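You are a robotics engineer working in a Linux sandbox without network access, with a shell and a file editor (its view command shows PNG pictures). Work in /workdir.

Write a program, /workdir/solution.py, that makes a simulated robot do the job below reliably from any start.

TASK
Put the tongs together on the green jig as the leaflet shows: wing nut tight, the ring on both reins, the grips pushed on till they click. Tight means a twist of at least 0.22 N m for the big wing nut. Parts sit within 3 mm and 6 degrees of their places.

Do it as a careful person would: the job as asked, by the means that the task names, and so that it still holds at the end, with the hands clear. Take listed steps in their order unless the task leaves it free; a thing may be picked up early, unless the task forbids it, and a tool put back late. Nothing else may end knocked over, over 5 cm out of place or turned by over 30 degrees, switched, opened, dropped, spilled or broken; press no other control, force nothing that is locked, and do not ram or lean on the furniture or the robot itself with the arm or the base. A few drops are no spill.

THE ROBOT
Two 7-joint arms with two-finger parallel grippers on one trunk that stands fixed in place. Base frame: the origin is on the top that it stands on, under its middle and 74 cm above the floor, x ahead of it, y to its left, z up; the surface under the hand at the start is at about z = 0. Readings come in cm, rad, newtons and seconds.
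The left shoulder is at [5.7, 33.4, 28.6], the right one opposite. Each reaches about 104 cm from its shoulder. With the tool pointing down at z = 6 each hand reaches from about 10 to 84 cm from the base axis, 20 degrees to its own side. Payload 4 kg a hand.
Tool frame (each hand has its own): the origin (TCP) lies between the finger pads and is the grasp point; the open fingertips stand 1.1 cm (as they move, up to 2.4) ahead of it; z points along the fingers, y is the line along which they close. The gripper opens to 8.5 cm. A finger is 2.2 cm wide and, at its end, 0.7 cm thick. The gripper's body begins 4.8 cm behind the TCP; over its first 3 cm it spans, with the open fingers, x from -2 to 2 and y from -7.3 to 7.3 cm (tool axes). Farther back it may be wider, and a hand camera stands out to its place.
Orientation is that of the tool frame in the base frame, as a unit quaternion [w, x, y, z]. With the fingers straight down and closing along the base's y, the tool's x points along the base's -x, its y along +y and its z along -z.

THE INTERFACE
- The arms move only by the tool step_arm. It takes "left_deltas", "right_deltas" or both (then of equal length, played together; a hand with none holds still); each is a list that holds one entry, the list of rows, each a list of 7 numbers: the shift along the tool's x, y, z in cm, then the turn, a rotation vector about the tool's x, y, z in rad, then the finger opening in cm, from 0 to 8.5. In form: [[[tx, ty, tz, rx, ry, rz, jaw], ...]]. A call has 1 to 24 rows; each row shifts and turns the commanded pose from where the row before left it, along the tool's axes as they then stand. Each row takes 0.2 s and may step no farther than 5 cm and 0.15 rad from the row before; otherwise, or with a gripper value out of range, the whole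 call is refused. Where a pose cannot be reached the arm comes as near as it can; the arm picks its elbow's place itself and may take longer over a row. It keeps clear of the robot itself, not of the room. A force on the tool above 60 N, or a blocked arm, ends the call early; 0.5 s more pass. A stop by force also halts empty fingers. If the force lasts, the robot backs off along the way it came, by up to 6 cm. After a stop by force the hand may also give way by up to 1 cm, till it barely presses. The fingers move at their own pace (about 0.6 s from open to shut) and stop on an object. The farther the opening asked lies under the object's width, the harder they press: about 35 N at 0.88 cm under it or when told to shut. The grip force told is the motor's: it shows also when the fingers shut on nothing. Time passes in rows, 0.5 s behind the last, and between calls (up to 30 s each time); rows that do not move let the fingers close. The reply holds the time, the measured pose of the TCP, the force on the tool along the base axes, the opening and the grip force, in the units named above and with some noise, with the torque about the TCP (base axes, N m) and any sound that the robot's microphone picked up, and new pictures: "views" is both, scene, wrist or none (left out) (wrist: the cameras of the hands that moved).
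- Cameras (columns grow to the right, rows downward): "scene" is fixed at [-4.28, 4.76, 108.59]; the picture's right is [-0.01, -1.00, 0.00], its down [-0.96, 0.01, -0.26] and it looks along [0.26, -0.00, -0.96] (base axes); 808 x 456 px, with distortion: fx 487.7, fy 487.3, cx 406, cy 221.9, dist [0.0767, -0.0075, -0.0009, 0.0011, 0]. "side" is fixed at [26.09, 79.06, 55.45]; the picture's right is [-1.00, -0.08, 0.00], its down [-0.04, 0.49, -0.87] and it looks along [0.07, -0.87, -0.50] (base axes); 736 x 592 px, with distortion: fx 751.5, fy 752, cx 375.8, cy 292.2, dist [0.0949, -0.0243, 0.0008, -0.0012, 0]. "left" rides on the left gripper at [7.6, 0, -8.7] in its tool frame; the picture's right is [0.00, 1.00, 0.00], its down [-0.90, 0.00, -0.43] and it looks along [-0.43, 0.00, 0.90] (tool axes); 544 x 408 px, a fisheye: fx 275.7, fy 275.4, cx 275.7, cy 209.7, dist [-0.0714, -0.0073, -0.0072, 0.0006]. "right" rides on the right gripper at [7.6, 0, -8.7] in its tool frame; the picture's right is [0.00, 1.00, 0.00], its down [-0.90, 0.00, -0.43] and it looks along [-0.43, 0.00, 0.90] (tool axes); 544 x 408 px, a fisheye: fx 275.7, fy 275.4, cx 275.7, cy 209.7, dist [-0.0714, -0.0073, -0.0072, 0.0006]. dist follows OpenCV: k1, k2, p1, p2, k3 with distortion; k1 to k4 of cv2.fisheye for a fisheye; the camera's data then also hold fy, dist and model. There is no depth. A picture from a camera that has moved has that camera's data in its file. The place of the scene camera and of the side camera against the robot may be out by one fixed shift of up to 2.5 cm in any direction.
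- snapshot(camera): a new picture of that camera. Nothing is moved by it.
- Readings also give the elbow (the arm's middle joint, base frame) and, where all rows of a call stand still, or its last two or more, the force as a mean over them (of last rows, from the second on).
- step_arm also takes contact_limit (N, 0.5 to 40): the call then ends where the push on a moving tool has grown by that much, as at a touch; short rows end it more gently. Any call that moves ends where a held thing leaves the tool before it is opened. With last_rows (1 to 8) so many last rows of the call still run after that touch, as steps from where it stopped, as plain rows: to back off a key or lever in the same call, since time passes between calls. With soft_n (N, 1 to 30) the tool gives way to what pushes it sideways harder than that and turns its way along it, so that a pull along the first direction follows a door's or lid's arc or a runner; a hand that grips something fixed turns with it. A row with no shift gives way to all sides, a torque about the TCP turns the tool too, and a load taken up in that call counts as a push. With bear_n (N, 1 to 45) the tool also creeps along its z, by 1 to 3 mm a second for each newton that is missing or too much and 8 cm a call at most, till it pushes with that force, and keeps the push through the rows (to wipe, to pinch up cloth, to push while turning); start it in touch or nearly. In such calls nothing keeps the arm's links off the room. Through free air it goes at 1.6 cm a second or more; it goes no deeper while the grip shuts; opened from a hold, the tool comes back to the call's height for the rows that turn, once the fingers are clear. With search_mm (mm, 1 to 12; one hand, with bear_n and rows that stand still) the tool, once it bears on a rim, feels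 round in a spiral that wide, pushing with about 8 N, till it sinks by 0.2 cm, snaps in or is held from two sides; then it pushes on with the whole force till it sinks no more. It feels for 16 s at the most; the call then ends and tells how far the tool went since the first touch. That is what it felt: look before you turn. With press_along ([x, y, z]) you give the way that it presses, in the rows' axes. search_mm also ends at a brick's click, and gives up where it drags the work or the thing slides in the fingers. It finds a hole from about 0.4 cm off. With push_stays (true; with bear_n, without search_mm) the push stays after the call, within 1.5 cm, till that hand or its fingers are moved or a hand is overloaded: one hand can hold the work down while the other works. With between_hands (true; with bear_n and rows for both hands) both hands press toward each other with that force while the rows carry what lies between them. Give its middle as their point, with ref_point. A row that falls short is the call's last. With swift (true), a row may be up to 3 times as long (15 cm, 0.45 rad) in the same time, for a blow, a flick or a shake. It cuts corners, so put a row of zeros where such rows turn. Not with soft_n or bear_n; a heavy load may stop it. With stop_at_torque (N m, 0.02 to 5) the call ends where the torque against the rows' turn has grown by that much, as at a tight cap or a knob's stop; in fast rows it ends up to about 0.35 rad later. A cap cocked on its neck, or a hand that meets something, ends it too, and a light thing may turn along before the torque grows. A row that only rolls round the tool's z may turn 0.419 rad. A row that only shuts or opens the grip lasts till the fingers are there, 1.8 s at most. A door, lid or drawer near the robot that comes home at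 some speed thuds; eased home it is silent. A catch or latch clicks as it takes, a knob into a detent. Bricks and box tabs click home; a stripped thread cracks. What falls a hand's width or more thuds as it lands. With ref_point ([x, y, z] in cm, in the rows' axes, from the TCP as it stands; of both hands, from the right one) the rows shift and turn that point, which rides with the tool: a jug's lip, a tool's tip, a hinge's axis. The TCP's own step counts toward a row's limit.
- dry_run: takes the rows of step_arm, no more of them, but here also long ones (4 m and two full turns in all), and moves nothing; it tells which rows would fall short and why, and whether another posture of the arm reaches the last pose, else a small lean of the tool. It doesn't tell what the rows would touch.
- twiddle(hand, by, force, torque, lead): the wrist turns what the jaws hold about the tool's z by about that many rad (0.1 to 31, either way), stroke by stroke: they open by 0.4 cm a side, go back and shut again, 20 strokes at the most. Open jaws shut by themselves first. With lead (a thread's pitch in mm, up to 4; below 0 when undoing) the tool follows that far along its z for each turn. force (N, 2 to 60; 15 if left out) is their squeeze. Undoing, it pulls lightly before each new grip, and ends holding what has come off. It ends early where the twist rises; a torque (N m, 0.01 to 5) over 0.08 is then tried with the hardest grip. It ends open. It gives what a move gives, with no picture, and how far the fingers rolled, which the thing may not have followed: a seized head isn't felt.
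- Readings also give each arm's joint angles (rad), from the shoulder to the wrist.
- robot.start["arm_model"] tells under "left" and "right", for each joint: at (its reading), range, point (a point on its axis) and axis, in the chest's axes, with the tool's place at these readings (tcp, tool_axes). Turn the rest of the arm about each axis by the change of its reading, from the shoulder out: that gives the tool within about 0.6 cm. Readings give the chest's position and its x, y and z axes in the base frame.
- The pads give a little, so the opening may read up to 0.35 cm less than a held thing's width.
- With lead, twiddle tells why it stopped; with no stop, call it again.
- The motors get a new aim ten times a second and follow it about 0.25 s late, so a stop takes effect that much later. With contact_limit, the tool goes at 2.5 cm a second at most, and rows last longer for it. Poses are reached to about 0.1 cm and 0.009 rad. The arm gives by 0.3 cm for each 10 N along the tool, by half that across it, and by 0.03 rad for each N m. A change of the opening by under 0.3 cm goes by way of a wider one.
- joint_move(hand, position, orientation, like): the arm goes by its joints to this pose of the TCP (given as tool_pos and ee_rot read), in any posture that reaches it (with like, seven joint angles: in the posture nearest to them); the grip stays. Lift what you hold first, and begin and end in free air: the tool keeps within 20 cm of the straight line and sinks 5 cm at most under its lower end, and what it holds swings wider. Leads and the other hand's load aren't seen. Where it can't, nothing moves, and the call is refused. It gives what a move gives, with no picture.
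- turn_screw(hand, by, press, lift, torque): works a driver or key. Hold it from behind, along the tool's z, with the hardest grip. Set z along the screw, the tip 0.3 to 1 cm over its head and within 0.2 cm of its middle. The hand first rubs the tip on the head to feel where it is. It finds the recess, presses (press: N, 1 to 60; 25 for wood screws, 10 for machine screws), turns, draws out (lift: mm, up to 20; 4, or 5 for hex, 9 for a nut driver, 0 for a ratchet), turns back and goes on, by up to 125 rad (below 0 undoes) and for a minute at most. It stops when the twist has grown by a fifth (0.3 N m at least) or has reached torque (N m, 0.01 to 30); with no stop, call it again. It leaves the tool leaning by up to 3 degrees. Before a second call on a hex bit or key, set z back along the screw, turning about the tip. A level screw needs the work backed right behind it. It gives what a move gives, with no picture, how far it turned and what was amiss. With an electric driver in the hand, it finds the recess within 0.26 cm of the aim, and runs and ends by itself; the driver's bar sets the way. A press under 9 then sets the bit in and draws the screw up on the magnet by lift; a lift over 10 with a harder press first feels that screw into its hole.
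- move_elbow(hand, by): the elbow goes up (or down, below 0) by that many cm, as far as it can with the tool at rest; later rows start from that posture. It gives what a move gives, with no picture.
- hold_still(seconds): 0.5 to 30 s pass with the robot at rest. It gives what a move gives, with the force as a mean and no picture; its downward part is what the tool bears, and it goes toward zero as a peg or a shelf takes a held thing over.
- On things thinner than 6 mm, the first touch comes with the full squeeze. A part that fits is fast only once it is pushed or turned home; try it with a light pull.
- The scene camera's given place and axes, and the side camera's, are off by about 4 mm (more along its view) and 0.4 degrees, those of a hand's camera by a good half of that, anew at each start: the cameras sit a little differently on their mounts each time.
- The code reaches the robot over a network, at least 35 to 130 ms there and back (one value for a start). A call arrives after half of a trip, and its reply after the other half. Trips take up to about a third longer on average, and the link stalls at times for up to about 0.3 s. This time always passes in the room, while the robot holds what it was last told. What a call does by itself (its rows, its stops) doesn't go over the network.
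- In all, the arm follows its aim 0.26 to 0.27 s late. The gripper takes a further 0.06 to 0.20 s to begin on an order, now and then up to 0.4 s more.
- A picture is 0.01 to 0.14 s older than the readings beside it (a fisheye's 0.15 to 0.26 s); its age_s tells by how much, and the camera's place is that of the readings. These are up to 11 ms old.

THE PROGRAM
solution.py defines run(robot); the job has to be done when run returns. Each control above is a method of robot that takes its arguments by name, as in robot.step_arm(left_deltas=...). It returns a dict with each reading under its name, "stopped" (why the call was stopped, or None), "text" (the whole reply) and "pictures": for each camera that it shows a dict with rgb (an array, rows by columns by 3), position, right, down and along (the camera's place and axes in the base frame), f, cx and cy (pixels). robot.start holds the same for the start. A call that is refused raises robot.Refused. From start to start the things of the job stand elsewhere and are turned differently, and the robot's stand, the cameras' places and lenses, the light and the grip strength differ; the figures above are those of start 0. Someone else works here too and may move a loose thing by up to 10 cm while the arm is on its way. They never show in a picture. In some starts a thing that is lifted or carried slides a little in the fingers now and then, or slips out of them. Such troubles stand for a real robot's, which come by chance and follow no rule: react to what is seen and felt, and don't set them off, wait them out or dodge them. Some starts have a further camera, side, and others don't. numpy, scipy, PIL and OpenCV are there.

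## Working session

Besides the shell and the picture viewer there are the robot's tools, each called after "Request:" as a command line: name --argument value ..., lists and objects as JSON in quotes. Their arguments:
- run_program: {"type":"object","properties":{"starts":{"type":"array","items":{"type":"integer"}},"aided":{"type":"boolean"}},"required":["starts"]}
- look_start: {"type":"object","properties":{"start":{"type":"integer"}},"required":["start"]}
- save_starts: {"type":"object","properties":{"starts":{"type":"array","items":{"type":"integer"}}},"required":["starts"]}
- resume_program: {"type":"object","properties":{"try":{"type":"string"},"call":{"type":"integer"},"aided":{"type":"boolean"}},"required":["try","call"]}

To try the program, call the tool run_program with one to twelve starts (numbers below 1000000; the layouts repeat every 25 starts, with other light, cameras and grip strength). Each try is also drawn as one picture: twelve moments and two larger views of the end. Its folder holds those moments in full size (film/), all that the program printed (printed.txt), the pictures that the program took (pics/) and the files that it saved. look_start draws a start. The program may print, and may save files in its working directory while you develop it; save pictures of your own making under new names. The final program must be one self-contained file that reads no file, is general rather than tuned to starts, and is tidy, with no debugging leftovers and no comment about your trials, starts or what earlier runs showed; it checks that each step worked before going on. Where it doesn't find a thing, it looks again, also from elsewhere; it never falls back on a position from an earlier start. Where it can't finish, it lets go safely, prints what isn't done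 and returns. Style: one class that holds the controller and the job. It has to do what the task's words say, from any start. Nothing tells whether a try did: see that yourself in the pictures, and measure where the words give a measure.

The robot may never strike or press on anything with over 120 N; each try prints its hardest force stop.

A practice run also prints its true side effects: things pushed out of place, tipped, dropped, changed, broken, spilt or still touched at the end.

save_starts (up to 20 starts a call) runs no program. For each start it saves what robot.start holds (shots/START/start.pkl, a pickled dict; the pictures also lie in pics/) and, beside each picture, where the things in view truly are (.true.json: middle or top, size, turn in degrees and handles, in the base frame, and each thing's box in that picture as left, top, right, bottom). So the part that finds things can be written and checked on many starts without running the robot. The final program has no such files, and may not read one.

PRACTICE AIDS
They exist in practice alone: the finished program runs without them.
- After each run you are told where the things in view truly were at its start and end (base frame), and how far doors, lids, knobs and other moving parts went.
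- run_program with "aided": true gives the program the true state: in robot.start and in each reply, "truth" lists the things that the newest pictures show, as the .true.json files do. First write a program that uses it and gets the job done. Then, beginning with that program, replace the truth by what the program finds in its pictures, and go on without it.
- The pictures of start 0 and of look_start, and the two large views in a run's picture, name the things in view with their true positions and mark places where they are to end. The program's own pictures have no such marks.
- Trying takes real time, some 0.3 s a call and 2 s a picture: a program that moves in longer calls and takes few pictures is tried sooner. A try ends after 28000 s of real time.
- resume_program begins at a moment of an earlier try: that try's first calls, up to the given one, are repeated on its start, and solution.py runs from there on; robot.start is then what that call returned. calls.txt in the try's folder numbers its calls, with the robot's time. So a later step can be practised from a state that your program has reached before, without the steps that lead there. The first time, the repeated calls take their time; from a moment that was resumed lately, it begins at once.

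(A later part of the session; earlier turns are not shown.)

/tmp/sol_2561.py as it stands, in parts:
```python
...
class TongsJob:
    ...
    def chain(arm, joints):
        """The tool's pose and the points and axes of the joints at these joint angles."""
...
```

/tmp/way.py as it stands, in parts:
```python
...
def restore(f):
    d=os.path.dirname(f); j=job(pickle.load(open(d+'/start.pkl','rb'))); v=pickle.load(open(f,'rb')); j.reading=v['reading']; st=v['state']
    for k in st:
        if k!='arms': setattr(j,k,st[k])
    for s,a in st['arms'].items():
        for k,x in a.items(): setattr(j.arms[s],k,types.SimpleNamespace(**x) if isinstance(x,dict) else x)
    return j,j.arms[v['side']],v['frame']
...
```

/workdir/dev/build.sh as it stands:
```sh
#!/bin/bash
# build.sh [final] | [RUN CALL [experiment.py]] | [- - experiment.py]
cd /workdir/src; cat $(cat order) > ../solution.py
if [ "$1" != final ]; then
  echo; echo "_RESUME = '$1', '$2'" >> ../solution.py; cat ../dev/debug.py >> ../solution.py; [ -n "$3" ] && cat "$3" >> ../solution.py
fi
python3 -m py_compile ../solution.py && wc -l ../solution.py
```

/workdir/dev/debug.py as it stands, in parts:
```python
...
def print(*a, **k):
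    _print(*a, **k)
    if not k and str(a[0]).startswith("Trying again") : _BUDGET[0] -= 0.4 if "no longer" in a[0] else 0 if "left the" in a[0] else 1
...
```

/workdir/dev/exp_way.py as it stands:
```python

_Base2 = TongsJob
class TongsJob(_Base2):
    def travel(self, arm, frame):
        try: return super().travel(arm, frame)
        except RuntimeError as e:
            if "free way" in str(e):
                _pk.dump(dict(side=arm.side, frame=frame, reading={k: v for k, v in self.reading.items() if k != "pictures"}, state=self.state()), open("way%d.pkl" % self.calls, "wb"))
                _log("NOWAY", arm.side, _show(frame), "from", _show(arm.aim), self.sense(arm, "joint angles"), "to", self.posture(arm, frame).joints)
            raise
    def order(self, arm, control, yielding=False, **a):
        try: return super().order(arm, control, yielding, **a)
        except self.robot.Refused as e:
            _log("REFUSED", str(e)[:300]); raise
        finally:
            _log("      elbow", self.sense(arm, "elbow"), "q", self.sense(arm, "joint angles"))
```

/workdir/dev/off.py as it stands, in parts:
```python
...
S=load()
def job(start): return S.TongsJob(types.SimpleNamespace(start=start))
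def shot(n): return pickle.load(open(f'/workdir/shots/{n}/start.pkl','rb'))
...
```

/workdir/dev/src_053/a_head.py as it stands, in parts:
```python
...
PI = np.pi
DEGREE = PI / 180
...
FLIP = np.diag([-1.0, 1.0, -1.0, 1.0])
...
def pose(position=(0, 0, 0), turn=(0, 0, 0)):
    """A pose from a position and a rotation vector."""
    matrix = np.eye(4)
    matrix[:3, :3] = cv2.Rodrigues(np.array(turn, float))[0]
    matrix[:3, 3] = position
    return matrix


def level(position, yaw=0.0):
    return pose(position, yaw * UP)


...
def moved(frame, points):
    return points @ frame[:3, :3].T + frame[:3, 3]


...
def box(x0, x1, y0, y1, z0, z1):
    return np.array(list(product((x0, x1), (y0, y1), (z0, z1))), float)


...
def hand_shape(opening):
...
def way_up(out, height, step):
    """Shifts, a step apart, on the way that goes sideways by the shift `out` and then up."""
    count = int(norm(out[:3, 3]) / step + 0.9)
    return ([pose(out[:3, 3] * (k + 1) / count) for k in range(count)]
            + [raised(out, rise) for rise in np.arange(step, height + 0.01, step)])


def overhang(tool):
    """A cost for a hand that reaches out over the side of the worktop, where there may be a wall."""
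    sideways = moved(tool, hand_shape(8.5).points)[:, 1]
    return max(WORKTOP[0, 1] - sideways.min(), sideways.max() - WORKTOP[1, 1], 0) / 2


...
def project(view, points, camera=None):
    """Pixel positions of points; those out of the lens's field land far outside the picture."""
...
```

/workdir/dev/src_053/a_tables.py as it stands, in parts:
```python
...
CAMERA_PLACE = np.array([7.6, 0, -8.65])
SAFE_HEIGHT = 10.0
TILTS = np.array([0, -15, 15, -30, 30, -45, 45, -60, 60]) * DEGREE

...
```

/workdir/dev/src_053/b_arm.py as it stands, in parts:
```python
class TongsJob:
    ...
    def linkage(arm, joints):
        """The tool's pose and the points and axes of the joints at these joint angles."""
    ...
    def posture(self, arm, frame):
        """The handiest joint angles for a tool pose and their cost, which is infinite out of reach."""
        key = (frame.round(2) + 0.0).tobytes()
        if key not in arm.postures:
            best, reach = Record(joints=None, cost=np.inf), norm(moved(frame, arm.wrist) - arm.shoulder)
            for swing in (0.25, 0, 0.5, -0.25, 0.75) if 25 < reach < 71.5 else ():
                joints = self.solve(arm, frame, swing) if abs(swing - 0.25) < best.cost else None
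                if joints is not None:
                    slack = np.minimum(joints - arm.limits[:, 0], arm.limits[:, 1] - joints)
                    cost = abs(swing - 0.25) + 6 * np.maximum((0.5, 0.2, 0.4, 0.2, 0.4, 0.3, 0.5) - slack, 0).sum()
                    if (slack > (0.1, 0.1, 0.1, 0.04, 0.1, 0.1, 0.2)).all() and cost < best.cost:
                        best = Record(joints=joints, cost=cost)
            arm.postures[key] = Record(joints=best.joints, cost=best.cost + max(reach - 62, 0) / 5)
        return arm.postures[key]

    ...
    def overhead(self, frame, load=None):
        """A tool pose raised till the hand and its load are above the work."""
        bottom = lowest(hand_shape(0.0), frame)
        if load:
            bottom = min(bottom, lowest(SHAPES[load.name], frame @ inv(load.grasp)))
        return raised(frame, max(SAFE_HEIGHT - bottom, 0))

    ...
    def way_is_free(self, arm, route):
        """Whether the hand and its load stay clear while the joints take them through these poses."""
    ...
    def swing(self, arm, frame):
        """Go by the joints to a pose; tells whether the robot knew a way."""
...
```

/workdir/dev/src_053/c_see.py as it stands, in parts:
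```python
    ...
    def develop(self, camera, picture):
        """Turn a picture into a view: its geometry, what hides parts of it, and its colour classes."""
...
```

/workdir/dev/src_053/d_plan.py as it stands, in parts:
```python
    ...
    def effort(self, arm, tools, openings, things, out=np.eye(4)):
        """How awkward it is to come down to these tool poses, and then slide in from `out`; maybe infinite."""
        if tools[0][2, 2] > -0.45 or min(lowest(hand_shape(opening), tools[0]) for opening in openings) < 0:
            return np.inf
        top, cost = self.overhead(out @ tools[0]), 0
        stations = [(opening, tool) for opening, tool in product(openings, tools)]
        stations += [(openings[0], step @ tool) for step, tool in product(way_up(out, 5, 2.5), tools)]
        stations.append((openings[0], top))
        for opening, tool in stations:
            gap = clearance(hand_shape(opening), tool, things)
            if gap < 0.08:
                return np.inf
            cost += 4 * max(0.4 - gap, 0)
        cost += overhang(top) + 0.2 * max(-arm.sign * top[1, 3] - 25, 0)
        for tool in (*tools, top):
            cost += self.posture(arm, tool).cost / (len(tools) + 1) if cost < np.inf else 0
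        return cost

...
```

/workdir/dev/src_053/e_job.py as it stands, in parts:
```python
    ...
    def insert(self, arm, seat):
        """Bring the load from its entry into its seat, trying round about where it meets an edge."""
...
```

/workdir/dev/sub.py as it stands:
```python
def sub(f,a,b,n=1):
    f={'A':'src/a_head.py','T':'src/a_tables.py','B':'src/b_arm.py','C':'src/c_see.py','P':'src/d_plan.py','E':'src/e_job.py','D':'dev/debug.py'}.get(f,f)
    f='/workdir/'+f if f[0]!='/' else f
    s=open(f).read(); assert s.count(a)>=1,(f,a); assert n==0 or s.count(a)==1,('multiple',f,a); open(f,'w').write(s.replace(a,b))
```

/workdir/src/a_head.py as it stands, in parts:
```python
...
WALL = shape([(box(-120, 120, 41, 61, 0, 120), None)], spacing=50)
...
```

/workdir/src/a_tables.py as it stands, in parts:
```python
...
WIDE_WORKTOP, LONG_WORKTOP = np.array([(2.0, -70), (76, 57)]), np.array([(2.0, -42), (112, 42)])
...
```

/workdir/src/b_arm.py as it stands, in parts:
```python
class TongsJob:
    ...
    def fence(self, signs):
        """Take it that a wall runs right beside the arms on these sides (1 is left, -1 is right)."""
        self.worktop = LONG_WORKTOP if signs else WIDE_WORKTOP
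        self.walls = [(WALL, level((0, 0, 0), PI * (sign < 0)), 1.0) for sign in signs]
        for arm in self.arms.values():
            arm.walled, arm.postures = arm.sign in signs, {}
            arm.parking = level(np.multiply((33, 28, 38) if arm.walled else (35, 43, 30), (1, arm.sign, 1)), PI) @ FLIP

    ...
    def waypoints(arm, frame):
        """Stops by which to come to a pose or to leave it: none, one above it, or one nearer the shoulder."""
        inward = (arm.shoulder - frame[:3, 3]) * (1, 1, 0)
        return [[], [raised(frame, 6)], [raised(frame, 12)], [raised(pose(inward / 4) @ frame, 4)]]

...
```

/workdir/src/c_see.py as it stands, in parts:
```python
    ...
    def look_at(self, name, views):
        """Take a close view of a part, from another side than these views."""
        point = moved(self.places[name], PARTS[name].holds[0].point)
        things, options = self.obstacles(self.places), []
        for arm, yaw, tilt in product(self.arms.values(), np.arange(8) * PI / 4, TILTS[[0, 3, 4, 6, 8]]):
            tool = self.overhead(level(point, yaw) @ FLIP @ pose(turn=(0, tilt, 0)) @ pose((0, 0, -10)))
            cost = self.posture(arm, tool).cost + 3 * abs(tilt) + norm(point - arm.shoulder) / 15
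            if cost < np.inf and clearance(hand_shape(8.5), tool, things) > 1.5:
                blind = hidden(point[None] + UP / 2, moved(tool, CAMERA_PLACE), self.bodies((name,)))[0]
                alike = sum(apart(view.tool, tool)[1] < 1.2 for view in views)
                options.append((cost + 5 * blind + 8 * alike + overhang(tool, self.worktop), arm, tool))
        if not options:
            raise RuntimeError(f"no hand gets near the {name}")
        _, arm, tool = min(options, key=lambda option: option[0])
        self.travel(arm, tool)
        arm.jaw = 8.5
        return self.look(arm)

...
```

```bash
cd /workdir; for r in 056_start20 056_start23 057_start20; do grep -A1 -E "#[0-9]+ l " runs/$r/log.txt | grep elbow | awk '{gsub(/[\[\]]/," "); print $3}' | sort -n | tail -3 | tr '\n' ' '; echo; done; timeout 560 python3 dev/nominal.py right "[0,2,5,7,11,14,17,20]"
```

```text
40.75 40.82 41.02 
49.83 49.85 49.96 
40.53 40.62 40.62 
0 right bol:l4 low:l1 bra:l7 upp:l2 ste:l6 win:l3 rin:l4 fir:l1 sec:l2 18s
2 right ASIDE:ring(l 5) bol:l5 low:l3 bra:l9 upp:l3 ste:l7 win:l3 rin:l1 fir:l3 sec:l1 33s
5 right bol:l6 low:l2 bra:l9 upp:l2 ste:l8 win:l5 rin:r13 fir:l1 sec:l1 19s
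7 right bol:l7 low:l2 bra:l7 upp:l2 ste:l10 win:l3 rin:l6 fir:l3 sec:l1 16s
11 right bol:l3 low:l2 bra:l6 upp:l3 ste:l6 win:l3 rin:l6 fir:l1 sec:l1 17s
14 right ASIDE:ring(l 1) bol:l11 low:l2 bra:l6 upp:l3 ste:l6 win:l3 rin:l1 fir:l1 sec:l1 19s
20 right bol:l3 low:l2 bra:l8 upp:l2 ste:l7 win:l3 rin:r9 fir:l1 sec:l1 15s
17 right ASIDE:ring(l 4) ASIDE:bolt FAIL[104.  -6.] bolt FAIL low:l2 bra:l7 upp:l2 ste:l7 win:l3 rin:l2 fir:l1 sec:l1 92s
```

```bash
cd /workdir; cat > /tmp/wall.py <<'E'
import sys; sys.path.insert(0,'/workdir/dev')
from off import *
s=shot(18); j=job(s); v=j.develop('scene',s['pictures']['scene'])
im=cv2.resize(v.rgb[...,::-1].astype(np.uint8),None,fx=1.6,fy=1.6)
for x,c in ((-15,(0,0,255)),(-25,(0,255,0)),(-35,(255,0,0))):
    P=np.c_[np.full(60,x),np.linspace(-200,-50,60),np.full(60,-74.)]
    for p in S.project(v,P)*1.6: cv2.circle(im,(int(p[0]),int(p[1])),2,c,-1)
cv2.imwrite('/tmp/wall.png',im)
E
python3 /tmp/wall.py
```

```text
(no output)
```

View /tmp/wall.png

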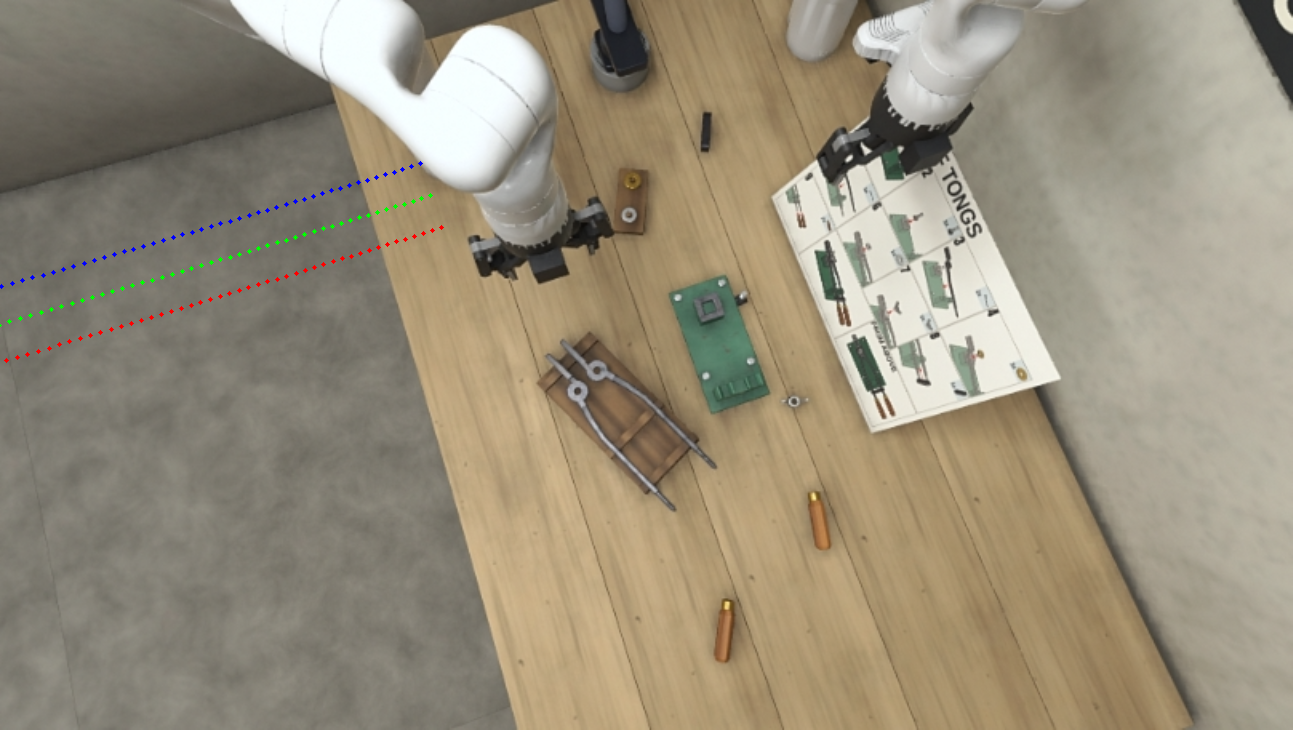

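```bash
cd /workdir; export PYTHONPATH=dev:$PYTHONPATH; python3 - <<'E'
from sub import sub
sub('A','''def overhang(tool, worktop):
    """A cost for a hand that reaches out over the side of the worktop, where there may be a wall."""
    sideways = moved(tool, hand_shape(8.5).points)[:, 1]
    return max(worktop[0, 1] - sideways.min(), sideways.max() - worktop[1, 1], 0) / 2


''','')
sub('C',''' + overhang(tool, self.worktop)''','')
sub('P','''overhang(top, self.worktop) + ''','')
sub('A','''box(-120, 120, 41, 61, 0, 120)''','''box(-120, 120, 0, 20, 0, 120)''')
sub('B','''        """Take it that a wall runs right beside the arms on these sides (1 is left, -1 is right)."""
        self.worktop = LONG_WORKTOP if signs else WIDE_WORKTOP
        self.walls = [(WALL, level((0, 0, 0), PI * (sign < 0)), 1.0) for sign in signs]
''','''        """Reckon with a wall right beside the arms on these sides (1 is left, -1 is right), or else with one ahead."""
        self.worktop = LONG_WORKTOP if signs else WIDE_WORKTOP
        far, left = self.worktop[1]
        walls = [level((0, left * sign, 0), PI * (sign < 0)) for sign in signs] or [level((far, 0, 0), -PI / 2)]
        self.walls = [(WALL, frame, 2.0) for frame in walls]
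''')
sub('B','''max() / 0.1) + 3)[1:-1])''','''max() / 0.1) + 3)[1:])''')
sub('B','''        hub = level((36, 20 * arm.sign, 30), PI) @ FLIP
        for route in sorted((before + between + after + [frame] for before, between, after
                             in product(self.waypoints(arm, arm.aim), ([], [hub]), self.waypoints(arm, frame))), key=len):
''','''        hub = level((36, 20 * arm.sign, 30), PI) @ FLIP
        choices = product(self.waypoints(arm, arm.aim), ([], [hub]), self.waypoints(arm, frame))
        for route in sorted(([*chain(*stops), frame] for stops in choices), key=len):
''')
E
cat > /tmp/lo.py <<'E'
import sys,glob; sys.path.insert(0,'/workdir/dev'); sys.path.insert(0,'/tmp')
from off import *
from way import restore
j=job(shot(18))
for signs in ((1,-1),()):
    j.fence(signs)
    for a in j.arms.values():
        for T in [a.parking]+[S.level((x,y*a.sign,z),yaw)@S.FLIP for x,y,z,yaw in ((38,18,30,S.PI),(22,14,30,S.PI),(52,14,34,0),(36,20,30,S.PI))]:
            p=j.posture(a,T); print(signs,a.side,T[:3,3],'%.1f'%p.cost,p.joints,j.linkage(a,p.joints)[1][3] if p.joints is not None else '')
for f in sorted(glob.glob('/workdir/runs/056*/way*.pkl')):
    j,arm,frame=restore(f); aims={s:a.aim for s,a in j.arms.items()}; j.fence(()); j.park=lambda a:0; j.rise=lambda a:0; R=[]
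    j.swing=lambda a,s:R.append(s[:3,3].round()) or True
    t=time.time(); j.travel(arm,frame); print(R,'%.1fs'%(time.time()-t))
E
python3 /tmp/lo.py; dev/build.sh - - /workdir/dev/exp_way.py; awk 'length>120' src/*.py
```

```text
(1, -1) right [ 33. -28.  38.] 2.0 [-0.29 -0.09 -0.41  1.7  -0.04  1.52 -0.12] [  1.92 -32.38  70.45]
(1, -1) right [ 38. -18.  30.] 2.0 [ 0.8   0.12  0.42  1.76 -0.05  1.27 -0.37] [ 10.26 -29.49  70.29]
(1, -1) right [ 22. -14.  30.] 3.1 [ 2.65  0.36  2.24  2.02 -0.29  1.36 -0.32] [ -6.9  -24.36  67.71]
(1, -1) right [ 52. -14.  34.] 2.5 [ 0.01  0.54 -0.71  1.15  0.34  1.57  2.49] [ 27.32 -33.48  64.86]
(1, -1) right [ 36. -20.  30.] 2.0 [ 1.1   0.06  0.75  1.84 -0.04  1.26 -0.34] [  8.02 -30.61  70.54]
(1, -1) left [33. 28. 38.] 2.0 [-0.29 -0.09 -0.41  1.7  -0.04  1.52 -0.12] [ 1.92 32.4  70.45]
(1, -1) left [38. 18. 30.] 2.0 [ 0.8   0.12  0.41  1.76 -0.05  1.27 -0.37] [10.27 29.51 70.29]
(1, -1) left [22. 14. 30.] 3.1 [ 2.65  0.36  2.23  2.02 -0.29  1.36 -0.32] [-6.9  24.38 67.71]
(1, -1) left [52. 14. 34.] 2.5 [ 0.01  0.54 -0.71  1.15  0.34  1.57  2.49] [27.33 33.49 64.85]
(1, -1) left [36. 20. 30.] 2.0 [ 1.1   0.06  0.75  1.83 -0.04  1.26 -0.34] [ 8.02 30.63 70.54]
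() right [ 35. -43.  30.] 0.0 [-1.56  0.18 -1.39  1.84  0.19  1.27  0.12] [  5.04 -40.09  70.05]
() right [ 38. -18.  30.] 0.0 [-0.32  0.23 -0.92  1.72  0.19  1.28 -0.64] [ 14.19 -36.59  69.7 ]
() right [ 22. -14.  30.] 0.0 [-1.07  0.21 -2.1   1.97  0.19  1.28 -1.09] [  8.74 -41.09  69.8 ]
() right [ 52. -14.  34.] 0.2 [-0.02  0.56 -0.78  1.15  0.38  1.58  2.46] [ 27.9  -34.19  64.5 ]
() right [ 36. -20.  30.] 0.0 [-0.59  0.2  -1.16  1.79  0.19  1.28 -0.62] [ 11.84 -37.99  69.96]
() left [35. 43. 30.] 0.0 [-1.56  0.18 -1.39  1.84  0.19  1.27  0.12] [ 5.04 40.11 70.05]
() left [38. 18. 30.] 0.0 [-0.32  0.23 -0.92  1.72  0.19  1.28 -0.64] [14.2 36.6 69.7]
() left [22. 14. 30.] 0.0 [-1.07  0.21 -2.1   1.97  0.19  1.28 -1.09] [ 8.75 41.1  69.8 ]
() left [52. 14. 34.] 0.2 [-0.02  0.56 -0.78  1.15  0.38  1.58  2.46] [27.91 34.2  64.49]
() left [36. 20. 30.] 0.0 [-0.59  0.2  -1.16  1.79  0.19  1.28 -0.62] [11.85 38.   69.95]
[array([ 18., -17.,  17.]), array([ 23., -34.,  13.])] 0.2s
[array([ 18., -16.,  17.]), array([ 23., -32.,  13.])] 0.2s
[array([ 19., -15.,  16.]), array([ 23., -31.,  12.])] 0.2s
[array([ 19., -14.,  16.]), array([ 23., -29.,  12.])] 0.2s

1574 ../solution.py
```

Request:
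run_program --starts '[43,68,93,118,42,48]' --aided true

```text
start 43: the program ran to its end; ended at 1068 s after 390 calls; force stops 0; side effects: none; picture: runs/058_start43/film.png
truly, at the start (base frame, cm): pivot bolt middle [45.8, 5.5, 2.2], turned 5.0 degrees; grooved tong half middle [59.4, -21.4, 2.6], turned -21.0 degrees; brass washer middle [21.3, -5.0, 2.3], turned -24.0 degrees; grooved tong half middle [56.9, -16.4, 2.6], turned -138.0 degrees; steel washer middle [26.8, -7.5, 2.3], turned -24.0 degrees; rein ring middle [16.7, 9.6, 1.0], turned -113.0 degrees; big wing nut middle [64.3, 7.6, 1.1], turned -105.0 degrees; wooden grip middle [92.9, -14.7, 1.1], turned -28.0 degrees; wooden grip middle [82.6, 4.4, 1.1], turned -11.0 degrees; leaflet middle [51.7, 26.3, 13.3], turned 1.0 degrees; tong rest middle [56.7, -19.6, 1.1], turned 26.0 degrees; peg board middle [24.0, -6.3, 1.4], turned -24.0 degrees
truly, at the end (base frame, cm): pivot bolt middle [46.0, -0.5, 5.5], turned -4.0 degrees; grooved tong half middle [54.2, -1.1, 5.1], turned 45.0 degrees; brass washer middle [46.0, -0.5, 5.0], turned -27.0 degrees; grooved tong half middle [54.2, 0.1, 5.1], turned -135.0 degrees; steel washer middle [46.0, -0.6, 6.2], turned -33.0 degrees; rein ring middle [63.1, -0.5, 4.9], turned 180.0 degrees; big wing nut middle [46.0, -0.5, 7.4], turned -122.0 degrees; wooden grip middle [70.1, 1.7, 5.1], turned 71.0 degrees; wooden grip middle [70.1, -2.9, 5.1], turned 65.0 degrees; leaflet middle [51.7, 26.3, 13.3], turned 1.0 degrees; tong rest middle [56.7, -19.6, 1.1], turned 26.0 degrees
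Trying again: the wing nut is no longer where it was.
The wing nut is tight at 0.51 N m.
Trying again: the right hand has no free way.
Trying again: the right hand has no free way.
The tongs are put together.

start 68: the program ran to its end; ended at 812 s after 311 calls; force stops 0; side effects: none; picture: runs/058_start68/film.png
truly, at the start (base frame, cm): pivot bolt middle [45.8, 5.5, 2.2], turned 5.0 degrees; grooved tong half middle [59.4, -21.4, 2.6], turned -21.0 degrees; brass washer middle [21.3, -5.0, 2.3], turned -24.0 degrees; grooved tong half middle [56.9, -16.4, 2.6], turned -138.0 degrees; steel washer middle [26.8, -7.5, 2.3], turned -24.0 degrees; rein ring middle [16.7, 9.6, 1.0], turned -113.0 degrees; big wing nut middle [64.3, 7.6, 1.1], turned -105.0 degrees; wooden grip middle [92.9, -14.7, 1.1], turned -28.0 degrees; wooden grip middle [82.6, 4.4, 1.1], turned -11.0 degrees; leaflet middle [51.7, 26.3, 13.3], turned 1.0 degrees; tong rest middle [56.7, -19.6, 1.1], turned 26.0 degrees; peg board middle [24.0, -6.3, 1.4], turned -24.0 degrees
truly, at the end (base frame, cm): pivot bolt middle [46.0, -0.5, 5.5], turned -4.0 degrees; grooved tong half middle [54.1, -1.1, 5.1], turned 45.0 degrees; brass washer middle [46.0, -0.5, 5.0], turned -31.0 degrees; grooved tong half middle [54.2, 0.1, 5.1], turned -136.0 degrees; steel washer middle [46.0, -0.4, 6.2], turned -31.0 degrees; rein ring middle [63.0, -0.5, 4.9], turned -180.0 degrees; big wing nut middle [46.0, -0.5, 7.4], turned -123.0 degrees; wooden grip middle [70.0, -2.9, 5.1], turned 78.0 degrees; wooden grip middle [70.1, 1.8, 5.1], turned 34.0 degrees; leaflet middle [51.7, 26.3, 13.3], turned 1.0 degrees; tong rest middle [56.7, -19.6, 1.1], turned 26.0 degrees
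The wing nut is tight at 0.54 N m.
The tongs are put together.

start 93: the program ran to its end; ended at 892 s after 329 calls; force stops 0; side effects: none; picture: runs/058_start93/film.png
truly, at the start (base frame, cm): pivot bolt middle [45.8, 5.5, 2.2], turned 5.0 degrees; grooved tong half middle [59.4, -21.4, 2.6], turned -21.0 degrees; brass washer middle [21.3, -5.0, 2.3], turned -24.0 degrees; grooved tong half middle [56.9, -16.4, 2.6], turned -138.0 degrees; steel washer middle [26.8, -7.5, 2.3], turned -24.0 degrees; rein ring middle [16.7, 9.6, 1.0], turned -113.0 degrees; big wing nut middle [64.3, 7.6, 1.1], turned -105.0 degrees; wooden grip middle [92.9, -14.7, 1.1], turned -28.0 degrees; wooden grip middle [82.6, 4.4, 1.1], turned -11.0 degrees; leaflet middle [51.7, 26.3, 13.3], turned 1.0 degrees; tong rest middle [56.7, -19.6, 1.1], turned 26.0 degrees; peg board middle [24.0, -6.3, 1.4], turned -24.0 degrees
truly, at the end (base frame, cm): pivot bolt middle [46.0, -0.5, 5.5], turned -4.0 degrees; grooved tong half middle [54.2, -1.1, 5.1], turned 46.0 degrees; brass washer middle [46.0, -0.5, 5.0], turned 15.0 degrees; grooved tong half middle [54.2, 0.1, 5.1], turned -134.0 degrees; steel washer middle [46.0, -0.5, 6.2], turned -31.0 degrees; rein ring middle [63.1, -0.6, 4.9], turned 0.0 degrees; big wing nut middle [46.0, -0.5, 7.4], turned -149.0 degrees; wooden grip middle [70.1, -2.9, 5.1], turned 70.0 degrees; wooden grip middle [70.1, 1.8, 5.1], turned -9.0 degrees; leaflet middle [51.7, 26.3, 13.3], turned 1.0 degrees; tong rest middle [56.7, -19.6, 1.1], turned 26.0 degrees
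The wing nut is tight at 0.59 N m.
Trying again: the ring has left the fingers.
The tongs are put together.

start 118: the program ran to its end; ended at 919 s after 346 calls; force stops 0; side effects: none; picture: runs/058_start118/film.png
truly, at the start (base frame, cm): pivot bolt middle [45.8, 5.5, 2.2], turned 5.0 degrees; grooved tong half middle [59.4, -21.4, 2.6], turned -21.0 degrees; brass washer middle [21.3, -5.0, 2.3], turned -24.0 degrees; grooved tong half middle [56.9, -16.4, 2.6], turned -138.0 degrees; steel washer middle [26.8, -7.5, 2.3], turned -24.0 degrees; rein ring middle [16.7, 9.6, 1.0], turned -113.0 degrees; big wing nut middle [64.3, 7.6, 1.1], turned -105.0 degrees; wooden grip middle [92.9, -14.7, 1.1], turned -28.0 degrees; wooden grip middle [82.6, 4.4, 1.1], turned -11.0 degrees; leaflet middle [51.7, 26.3, 13.3], turned 1.0 degrees; tong rest middle [56.7, -19.6, 1.1], turned 26.0 degrees; peg board middle [24.0, -6.3, 1.4], turned -24.0 degrees
truly, at the end (base frame, cm): pivot bolt middle [46.0, -0.5, 5.5], turned -4.0 degrees; grooved tong half middle [54.1, -1.1, 5.1], turned 45.0 degrees; brass washer middle [46.0, -0.5, 5.0], turned -31.0 degrees; grooved tong half middle [54.2, 0.1, 5.1], turned -136.0 degrees; steel washer middle [46.0, -0.5, 6.2], turned -30.0 degrees; rein ring middle [63.2, -0.5, 4.9], turned -180.0 degrees; big wing nut middle [46.0, -0.5, 7.4], turned -123.0 degrees; wooden grip middle [70.0, -2.9, 5.1], turned 87.0 degrees; wooden grip middle [70.1, 1.9, 5.1], turned 33.0 degrees; leaflet middle [51.7, 26.3, 13.3], turned 1.0 degrees; tong rest middle [56.7, -19.6, 1.1], turned 26.0 degrees
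The wing nut is tight at 0.54 N m.
Trying again: the ring has left the fingers.
Trying again: the right hand has no free way.
The tongs are put together.

start 42: the program ran to its end; ended at 831 s after 304 calls; force stops 0; side effects: none; picture: runs/058_start42/film.png
truly, at the start (base frame, cm): pivot bolt middle [41.6, 41.4, 2.2], turned -152.0 degrees; grooved tong half middle [12.9, -7.5, 2.6], turned -139.0 degrees; brass washer middle [41.9, 26.1, 2.3], turned -75.0 degrees; grooved tong half middle [18.5, -7.7, 2.6], turned 104.0 degrees; steel washer middle [43.5, 20.3, 2.3], turned -75.0 degrees; rein ring middle [15.9, 16.5, 1.0], turned -20.0 degrees; big wing nut middle [44.8, -17.0, 1.1], turned 79.0 degrees; wooden grip middle [31.1, -44.0, 1.1], turned -90.0 degrees; wooden grip middle [22.9, -34.6, 1.1], turned -94.0 degrees; leaflet middle [61.5, -0.6, 13.3], turned -84.0 degrees; peg board middle [42.7, 23.2, 1.4], turned -75.0 degrees; tong rest middle [15.7, -5.9, 1.1], turned -92.0 degrees
truly, at the end (base frame, cm): pivot bolt middle [34.5, 4.0, 5.5], turned 176.0 degrees; grooved tong half middle [33.9, -4.1, 5.1], turned -44.0 degrees; brass washer middle [34.5, 4.0, 5.0], turned -75.0 degrees; grooved tong half middle [35.1, -4.2, 5.1], turned 136.0 degrees; steel washer middle [34.5, 4.1, 6.2], turned -75.0 degrees; rein ring middle [34.5, -13.1, 4.9], turned -90.0 degrees; big wing nut middle [34.5, 4.0, 7.4], turned -3.0 degrees; wooden grip middle [32.1, -20.0, 5.1], turned -176.0 degrees; wooden grip middle [36.8, -20.1, 5.1], turned -152.0 degrees; peg board middle [42.7, 23.2, 1.4], turned -75.0 degrees
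The wing nut is tight at 0.50 N m.
Trying again: the first grip is no longer where it was.
The tongs are put together.

start 48: the program ran to its end; ended at 765 s after 297 calls; force stops 0; side effects: none; picture: runs/058_start48/film.png
truly, at the start (base frame, cm): pivot bolt middle [25.1, 36.9, 2.2], turned -46.0 degrees; grooved tong half middle [16.0, 7.2, 2.6], turned -111.0 degrees; brass washer middle [34.0, 29.2, 2.3], turned -85.0 degrees; grooved tong half middle [21.1, 9.6, 2.6], turned 131.0 degrees; steel washer middle [34.5, 23.2, 2.3], turned -85.0 degrees; rein ring middle [39.6, 39.3, 1.0], turned 142.0 degrees; big wing nut middle [42.3, -19.8, 1.1], turned -69.0 degrees; wooden grip middle [23.2, -30.6, 1.1], turned -102.0 degrees; wooden grip middle [31.9, -33.9, 1.1], turned -81.0 degrees; leaflet middle [61.8, -0.2, 13.3], turned -106.0 degrees; peg board middle [34.3, 26.2, 1.4], turned -85.0 degrees
truly, at the end (base frame, cm): pivot bolt middle [34.5, 9.0, 5.5], turned -94.0 degrees; grooved tong half middle [33.9, 0.8, 5.1], turned -45.0 degrees; brass washer middle [34.5, 9.0, 5.0], turned -90.0 degrees; grooved tong half middle [35.1, 0.8, 5.1], turned 135.0 degrees; steel washer middle [34.5, 9.0, 6.2], turned -90.0 degrees; rein ring middle [34.5, -8.0, 4.9], turned 90.0 degrees; big wing nut middle [34.5, 9.0, 7.4], turned -90.0 degrees; wooden grip middle [32.1, -15.1, 5.1], turned -177.0 degrees; wooden grip middle [36.8, -15.1, 5.1], turned -177.0 degrees; peg board middle [34.3, 26.2, 1.4], turned -85.0 degrees
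The wing nut is tight at 0.46 N m.
The tongs are put together.
```

```bash
cd /workdir; for n in 43 118; do echo == $n; grep -v elbow runs/058_start$n/log.txt | grep -B5 -A4 NOWAY  | cut -c1-230; grep REFUSED runs/058_start$n/log.txt | sort | uniq -c; done
```

```text
== 43
   #311 r step2  [-5.98 -32.77 2.67|0.1 15.2 -90.2] e [-0.01  0.06 -0.06] F [ 0.5 -0.5  0.2] Tz 0.01 w 2.18 g37  
   #312 r step3  [-5.96 -32.83 4.26|0.1 15.2 -90.2] e [ 0.01 -0.    0.03] F [-0.1  0.   0.5] Tz 0.02 w 2.18 g37 held [-5.96 -32.71 2.69|-0.1 -0.2 89.8] 
   #313 r step6  [-6.00 -32.80 12.63|0.1 15.2 -90.2] e [-0.03  0.03 -0.04] F [-0.5 -0.4 -0.9] Tz 0.0 w 2.18 g38 held [-6.00 -32.68 11.06|-0.1 -0.2 89.8] 
   #314 r step2  [-5.99 -32.81 12.63|0.1 15.2 -90.2] e [-0.02  0.02 -0.04] F [-0.9  0.4  0.4] Tz -0.02 w 2.18 g37 held [-5.99 -32.69 11.06|-0.1 -0.2 89.8] 
  HOLD v72 first grip [-0.30 0.00 1.54|180.0 -15.0 -0.0] SAME q [0.88] T (array([-0.3 , -0.02,  1.5 ]), 90)
NOWAY right [74.95 1.86 12.67|180.0 -15.0 0.1] from [40.04 -33.32 12.67|-180.0 -15.0 90.0] [-0.65  0.45 -0.53  2.09 -0.06  0.7   1.78] to None
SETBACK RuntimeError('the right hand has no free way')
   #315 r join  [-5.99 -32.81 12.63|0.1 15.2 -90.2] e [-0.02 -0.04 -0.04] F [0.3 0.7 0.3] Tz -0.03 w 2.18 g37 held [-5.99 -32.69 11.06|-0.1 -0.2 89.8] 
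   #316 r step18 cont=6 [-6.01 -32.78 4.16|0.1 15.2 -90.2] e [-0.04 -0.01 -0.01] F [ 0.3 -0.6  0.6] Tz 0.02 w 2.18 g37 held [-6.01 -32.66 2.59|-0.1 -0.2 89.8] 
   #317 r step2  [-5.99 -32.79 4.20|0.1 15.2 -90.2] e [-0.02 -0.02  0.03] F [0.3 0.8 0.7] Tz -0.01 w 2.18 g36 held [-5.99 -32.67 2.63|-0.1 -0.2 89.8] 
--
   #331 r step2  [-5.95 -32.79 2.79|0.0 -15.1 89.6] e [-0.    0.04  0.06] F [0.3 0.5 0. ] Tz 0.01 w 2.18 g37  
   #332 r step4  [-5.97 -32.94 4.25|-0.1 -15.1 89.6] e [-0.02 -0.11  0.02] F [ 0.2 -0.8  0.1] Tz 0.0 w 2.18 g37 held [-5.97 -32.81 2.56|-0.1 -0.1 89.6] 
   #333 r step6  [-5.94 -32.77 12.75|0.0 -15.1 89.6] e [ 0.01  0.06 -0.04] F [-0.2 -0.3 -1.1] Tz -0.02 w 2.18 g37 held [-5.94 -32.64 11.06|0.0 -0.1 89.6] 
   #334 r step2  [-5.94 -32.78 12.71|0.0 -15.1 89.6] e [ 0.01  0.05 -0.08] F [-0.4  0.1 -0.2] Tz 0.01 w 2.18 g37 held [-5.94 -32.65 11.02|0.0 -0.1 89.6] 
  HOLD v77 first grip [0.32 -0.00 1.66|180.0 -15.0 180.0] SAME q [0.74] T (array([ 0.38, -0.03,  1.67]), 90)
NOWAY right [74.94 1.86 12.79|-180.0 15.0 -179.9] from [40.06 -33.32 12.79|180.0 15.0 -90.3] [-0.62  0.44 -0.5   2.09 -0.09  0.7  -1.35] to None
SETBACK RuntimeError('the right hand has no free way')
   #335 r join  [-5.94 -32.78 12.81|0.0 -15.1 89.6] e [0.01 0.01 0.02] F [-0.1  1.  -1.2] Tz 0.01 w 2.18 g37 held [-5.94 -32.65 11.12|0.0 -0.1 89.6] 
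   #336 r step17 cont=6 [-5.90 -32.83 4.32|0.0 -15.1 89.6] e [ 0.05 -0.04  0.03] F [-0.1 -0.1 -0.2] Tz 0.01 w 2.18 g37 held [-5.90 -32.70 2.63|0.0 -0.1 89.6] 
   #337 r step2  [-5.90 -32.83 4.34|0.0 -15.1 89.6] e [ 0.05 -0.04  0.05] F [-0.1  0.  -0.6] Tz 0.01 w 2.18 g36 held [-5.90 -32.70 2.65|0.0 -0.1 89.6] 
== 118
   #267 r join  [-32.25 -1.52 16.38|-0.1 -0.0 135.1] e [ -2.02 -10.63  -1.76] F [-0.2  0.2 -0.2] Tz -0.03 w 8.5 g0  
REFUSED it found no way there; nothing moved
   #268 r join  [-32.26 -1.50 16.37|0.0 0.0 135.1] e [ 0.03  0.01 -0.01] F [0.5 1.5 0.6] Tz -0.02 w 8.5 g0  
   #269 r join  [-32.26 -1.50 16.37|0.0 0.0 135.1] e [ -2.03 -10.61  -7.77] F [0.5 1.5 0.6] Tz -0.02 w 8.5 g0  
REFUSED it found no way there; nothing moved
NOWAY right [15.75 8.60 12.14|180.0 -60.0 -31.4] from [13.69 -2.02 16.38|180.0 0.0 -45.0] [ 0.76  0.31 -0.7   2.1   0.27  0.81 -2.4 ] to [ 1.97  1.03  0.32  1.39  0.47  1.51 -2.47]
SETBACK RuntimeError('the right hand has no free way')
STEP mount ring call 269 t 658 real 757 cpu 63
   #270 r join  [-29.44 8.67 12.41|-0.0 0.2 -0.1] e [0.02 0.03 0.03] F [-0.5 -0.1 -0.3] Tz 0.03 w 8.5 g0  
   #271 r step2  [-29.45 8.66 12.41|-0.0 0.2 -0.1] e [0.01 0.02 0.03] F [ 0.8  0.  -0.8] Tz -0.02 w 8.5 g0  
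      8 REFUSED it found no way there; nothing moved
```

```bash
cd /workdir; export PYTHONPATH=dev:$PYTHONPATH; python3 - <<'E'
from sub import sub
sub('P','''        top, cost = self.overhead(out @ tools[0]), 0
        stations = [(opening, tool) for opening, tool in product(openings, tools)]
        stations += [(openings[0], step @ tool) for step, tool in product(way_up(out, 5, 2.5), tools)]
        stations.append((openings[0], top))
''','''        tops, cost = [self.overhead(out @ tool) for tool in tools], 0
        stations = [*product(openings, tools), *product(openings[:1], tops)]
        stations += [(openings[0], step @ tool) for step, tool in product(way_up(out, 5, 2.5), tools)]
''')
sub('P','''        cost += 0.2 * max(-arm.sign * top[1, 3] - 25, 0)
        for tool in (*tools, top):
            cost += self.posture(arm, tool).cost / (len(tools) + 1) if cost < np.inf else 0
        return cost
''','''        cost += 0.2 * max(-arm.sign * tops[0][1, 3] - 25, 0)
        for tool in tools + tops:
            if cost == np.inf or norm(moved(tool, arm.wrist) - arm.shoulder) > ARM_LENGTH - 0.8:
                return np.inf
            cost += self.posture(arm, tool).cost / len(tools + tops)
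        return cost
''')
sub('B','''25 < reach < 71.5''','''25 < reach < ARM_LENGTH''')
sub('T','''SAFE_HEIGHT = 10.0
''','''ARM_LENGTH = 71.5
SAFE_HEIGHT = 10.0
''')
sub('B','''        for route in sorted(([*chain(*stops), frame] for stops in choices), key=len):
            if arm.aim is frame or (self.way_is_free(arm, route) and all(self.swing(arm, stop) for stop in route)):
                return
        raise RuntimeError(f"the {arm.side} hand has no free way")
''','''        routes = sorted(([*chain(*stops), frame] for stops in choices), key=len)
        free = islice((route for route in routes if self.way_is_free(arm, route)), 5)
        if arm.aim is not frame and not any(all(self.swing(arm, stop) for stop in route) for route in free):
            raise RuntimeError(f"the {arm.side} hand has no free way")
''')
sub('C','''        for arm, yaw, tilt in product(self.arms.values(), np.arange(8) * PI / 4, TILTS[[0, 3, 4, 6, 8]]):
''','''        far = all(norm(point - arm.shoulder) > ARM_LENGTH for arm in self.arms.values() if not arm.walled)
        tilts = np.array((0, -30, 30, 45, 60) if far else (0, -30, 30)) * DEGREE
        for arm, yaw, tilt in product(self.arms.values(), np.arange(8) * PI / 4, tilts):
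''')
E
sed -n '/def effort/,/return cost/p' src/d_plan.py; cat > /tmp/reach.py <<'E'
import sys; sys.path.insert(0,'/workdir/dev')
from off import *
j=job(shot(18)); j.fence((1,)); a=j.arms['right']
for tilt in (0,15,30,45,60):
  for z in (2,12):
    last=None
    for r in np.arange(60,102,.25):
        T=S.level((a.shoulder[0]+r,a.shoulder[1],z),S.PI)@S.FLIP@S.pose(turn=(0,tilt*S.DEGREE,0))
        if j.posture(a,T).cost<np.inf: last=r,np.linalg.norm(S.moved(T,a.wrist)-a.shoulder).round(1),j.posture(a,T).joints
    print(tilt,z,last)
print(a.limits.T)
E
python3 /tmp/reach.py
```

```text
    def effort(self, arm, tools, openings, things, out=np.eye(4)):
        """How awkward it is to come down to these tool poses, and then slide in from `out`; maybe infinite."""
        if tools[0][2, 2] > -0.45 or min(lowest(hand_shape(opening), tools[0]) for opening in openings) < 0:
            return np.inf
        tops, cost = [self.overhead(out @ tool) for tool in tools], 0
        stations = [*product(openings, tools), *product(openings[:1], tops)]
        stations += [(openings[0], step @ tool) for step, tool in product(way_up(out, 5, 2.5), tools)]
        for opening, tool in stations:
            gap = clearance(hand_shape(opening), tool, things)
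            if gap < 0.08:
                return np.inf
            cost += 4 * max(0.4 - gap, 0)
        cost += 0.2 * max(-arm.sign * tops[0][1, 3] - 25, 0)
        for tool in tools + tops:
            if cost == np.inf or norm(moved(tool, arm.wrist) - arm.shoulder) > ARM_LENGTH - 0.8:
                return np.inf
            cost += self.posture(arm, tool).cost / len(tools + tops)
        return cost
0 2 (np.float64(71.25), np.float64(71.4), array([-0.04,  1.31, -0.19,  0.48,  0.18,  1.36, -0.05]))
0 12 (np.float64(70.0), np.float64(71.5), array([-0.04,  1.17, -0.19,  0.48,  0.18,  1.5 , -0.05]))
15 2 (np.float64(79.25), np.float64(71.3), array([-0.04,  1.32, -0.19,  0.49,  0.2 ,  1.07, -0.06]))
15 12 (np.float64(78.25), np.float64(71.5), array([-0.04,  1.19, -0.19,  0.47,  0.19,  1.23, -0.05]))
30 2 (np.float64(86.75), np.float64(71.3), array([-0.04,  1.36, -0.19,  0.5 ,  0.23,  0.77, -0.07]))
30 12 (np.float64(86.0), np.float64(71.3), array([-0.04,  1.22, -0.19,  0.5 ,  0.21,  0.91, -0.06]))
45 2 (np.float64(93.0), np.float64(71.3), array([-0.04,  1.43, -0.18,  0.5 ,  0.28,  0.44, -0.12]))
45 12 (np.float64(93.0), np.float64(71.3), array([-0.04,  1.29, -0.19,  0.49,  0.25,  0.58, -0.09]))
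60 2 (np.float64(97.25), np.float64(71.3), array([-0.04,  1.53, -0.17,  0.49,  0.64,  0.1 , -0.47]))
60 12 (np.float64(98.25), np.float64(71.5), array([-0.04,  1.39, -0.19,  0.48,  0.37,  0.24, -0.2 ]))
[[-3.05 -2.2  -3.05  0.03 -3.05 -2.04 -3.05]
 [ 3.05  2.2   3.05  2.53  3.05  2.04  3.05]]
```

```bash
cd /workdir; sed -i 's/^j=job(shot(18));/S.ARM_LENGTH=80; j=job(shot(18));/' /tmp/reach.py; python3 /tmp/reach.py
```

```text
0 2 (np.float64(73.25), np.float64(73.4), array([-0.  ,  1.45, -0.02,  0.14,  0.02,  1.55,  0.  ]))
0 12 (np.float64(72.0), np.float64(73.4), array([-0.  ,  1.32,  0.01,  0.12, -0.01,  1.7 ,  0.  ]))
15 2 (np.float64(81.25), np.float64(73.3), array([-0.  ,  1.46, -0.05,  0.16,  0.05,  1.26, -0.  ]))
15 12 (np.float64(80.25), np.float64(73.5), array([ 0.  ,  1.34,  0.04,  0.11, -0.04,  1.43,  0.  ]))
30 2 (np.float64(89.0), np.float64(73.5), array([ 0.01,  1.53,  0.43,  0.08, -0.44,  1.01,  0.02]))
30 12 (np.float64(88.25), np.float64(73.5), array([ 0.  ,  1.39,  0.1 ,  0.09, -0.1 ,  1.13,  0.01]))
45 2 (np.float64(95.25), np.float64(73.5), array([ 0.01,  1.6 ,  0.43,  0.08, -0.45,  0.69,  0.03]))
45 12 (np.float64(95.0), np.float64(73.3), array([-0.01,  1.43, -0.05,  0.16,  0.06,  0.76, -0.01]))
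60 2 (np.float64(99.25), np.float64(73.3), array([-0.  ,  1.65, -0.05,  0.16,  0.06,  0.28, -0.01]))
60 12 (np.float64(100.25), np.float64(73.5), array([ 0.  ,  1.54,  0.08,  0.1 , -0.09,  0.45,  0.01]))
[[-3.05 -2.2  -3.05  0.03 -3.05 -2.04 -3.05]
 [ 3.05  2.2   3.05  2.53  3.05  2.04  3.05]]
```

```bash
cd /workdir; export PYTHONPATH=dev:$PYTHONPATH; python3 - <<'E'
from sub import sub
sub('T','''ARM_LENGTH = 71.5
''','''# How far the wrist may be from the shoulder in a plan, and at the very most.
PLANNED_REACH, FULL_REACH = 71.5, 72.8
''')
sub('B','''25 < reach < ARM_LENGTH''','''25 < reach < FULL_REACH''')
sub('P','''ARM_LENGTH - 0.8''','''PLANNED_REACH''')
sub('C','''> ARM_LENGTH for''','''> PLANNED_REACH for''')
E
dev/build.sh - - /workdir/dev/exp_way.py; awk 'length>120' src/*.py; timeout 570 python3 dev/nominal.py own; cat dev/mislay.py
```

```text
1579 ../solution.py
1 own ASIDE:wing nut(r 1) bol:r1 low:r1 bra:l1 upp:r2 ste:l1 win:r1 rin:r1 fir:r2 sec:r1 4s
2 own bol:l1 low:r1 bra:l1 upp:r2 ste:l1 win:r2 rin:r3 fir:r5 sec:r1 4s
0 own ASIDE:wing nut(r 3) bol:r1 low:r1 bra:l1 upp:r2 ste:l1 win:r1 rin:r4 fir:r1 sec:r1 9s
3 own ASIDE:wing nut(r 1) bol:r1 low:r2 bra:r2 upp:r2 ste:r1 win:r2 rin:l2 fir:r3 sec:l2 5s
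5 own bol:l4 low:r1 bra:l1 upp:r2 ste:l1 win:r2 rin:l1 fir:r1 sec:r1 5s
4 own ASIDE:wing nut(r 1) bol:l3 low:r1 bra:l1 upp:r2 ste:r1 win:r2 rin:r2 fir:r5 sec:r1 9s
6 own bol:l1 low:r1 bra:r1 upp:r2 ste:r1 win:r1 rin:l2 fir:r3 sec:r1 3s
8 own bol:r1 low:r1 bra:l2 upp:r2 ste:r1 win:r2 rin:r2 fir:r4 sec:r1 5s
7 own ASIDE:wing nut(r 4) bol:r2 low:r6 bra:l1 upp:r2 ste:r1 win:r2 rin:r1 fir:r4 sec:r1 12s
9 own bol:r1 low:r1 bra:l1 upp:r2 ste:l1 win:r1 rin:r1 fir:r5 sec:r1 5s
10 own bol:l1 low:r1 bra:l1 upp:r2 ste:l1 win:l2 rin:r2 fir:r1 sec:r1 2s
11 own bol:r1 low:r1 bra:l1 upp:r2 ste:l1 win:l1 rin:l6 fir:r2 sec:r1 3s
13 own ASIDE:wing nut(r 3) bol:l2 low:r1 bra:r1 upp:r2 ste:r1 win:r2 rin:r1 fir:r6 sec:r1 9s
12 own ASIDE:wing nut(r 4) bol:r1 low:r1 bra:l1 upp:r2 ste:l1 win:r2 rin:r2 fir:r2 sec:r1 14s
15 own bol:r1 low:r1 bra:l1 upp:r2 ste:l1 win:r2 rin:l9 fir:l1 sec:r1 3s
14 own ASIDE:ring(r 1) bol:l1 low:r1 bra:r1 upp:r2 ste:r1 win:r2 rin:r1 fir:r4 sec:r1 6s
16 own bol:r1 low:r1 bra:l2 upp:r2 ste:l1 win:r1 rin:l2 fir:r5 sec:r1 6s
17 own bol:l2 low:l5 bra:l1 upp:r2 ste:l1 win:r2 rin:r1 fir:r2 sec:l5 6s
19 own bol:l1 low:r1 bra:l3 upp:r2 ste:r1 win:r2 rin:l2 fir:l3 sec:r2 6s
20 own bol:r1 low:r1 bra:l2 upp:r2 ste:l1 win:r2 rin:r6 fir:l5 sec:r1 6s
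21 own ASIDE:wing nut(r 1) bol:r1 low:r2 bra:r1 upp:r2 ste:r1 win:r2 rin:l3 fir:r2 sec:r1 4s
22 own bol:r1 low:r1 bra:r1 upp:r2 ste:r1 win:r2 rin:l2 fir:l5 sec:r2 6s
23 own bol:l3 low:r1 bra:l1 upp:r2 ste:l1 win:r2 rin:l2 fir:l3 sec:r2 5s
18 own ASIDE:first grip(r 10) bol:r1 low:r2 bra:r1 upp:r3 ste:r1 win:l6 rin:r4 fir:r5 sec:r7 29s
24 own ASIDE:wing nut(r 3) bol:r1 low:r1 bra:l1 upp:r2 ste:l1 win:r2 rin:r1 fir:r1 sec:r1 5s
# practice only: lay a part down gently somewhere along its way, forget where, and let the recovery find it
_B2=TongsJob
_NAMES=["brass washer","steel washer"]; _LAST="steel washer"
class TongsJob(_B2):
    laid=frozenset()
    def keep_at_hand(self,name):
        if name in _NAMES: super().keep_at_hand(name)
    def mount(self,name):
        super().mount(name)
        if name==_LAST: _log("DONE"); raise _Abort()
    def insert(self,arm,seat):
        name=arm.load.name
        if name not in _NAMES or name in self.laid: return super().insert(arm,seat)
        self.laid=self.laid|{name}
        rng=np.random.default_rng(int(abs(self.places["jig"][0,3]*1e5))+len(self.laid)); here=self.held(arm); thing=SHAPES[name]
        things=self.obstacles(self.places,arm=arm)
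        for _ in range(400):
            t=rng.uniform(0.1,1.0); xy=here[:2,3]*(1-t)+seat[:2,3]*t+rng.normal(0,3,2)
            T=level((*xy,0),rng.normal(0,0.3))@pose((0,0,here[2,3]),turn_of(here))
            while lowest(thing,T)>0.05 and clearance(thing,T,things)>0.05: T=raised(T,-0.1)
            tool=T@arm.load.grasp
            if self.posture(arm,tool).cost<np.inf and self.posture(arm,self.overhead(tool,arm.load)).cost<np.inf and min(clearance(hand_shape(round(arm.load.width+0.7,1)),raised(tool,h),things) for h in (0,2,4,6))>0.2 and norm((T-seat)[:2,3])>3 and gap_between(thing,T,SHAPES["bolt"],self.places["bolt"],2)>0.7: break
        self.travel(arm,self.overhead(tool,arm.load))
        self.move(arm,raised(tool,-0.3),pace=0.3,contact_limit=2)
        self.let_go(arm); self.rise(arm)
        _log("LAID",name,self.rel(self.places[name]))
        self.places[name]=on_table(thing,pose((*rng.normal(0,2.5,2),0))@self.places[name]); self.places[name]=raised(self.places[name],4.5)
        raise RuntimeError(f"the {name} has left the fingers (laid down)")
_BUDGET=[3.5]
```

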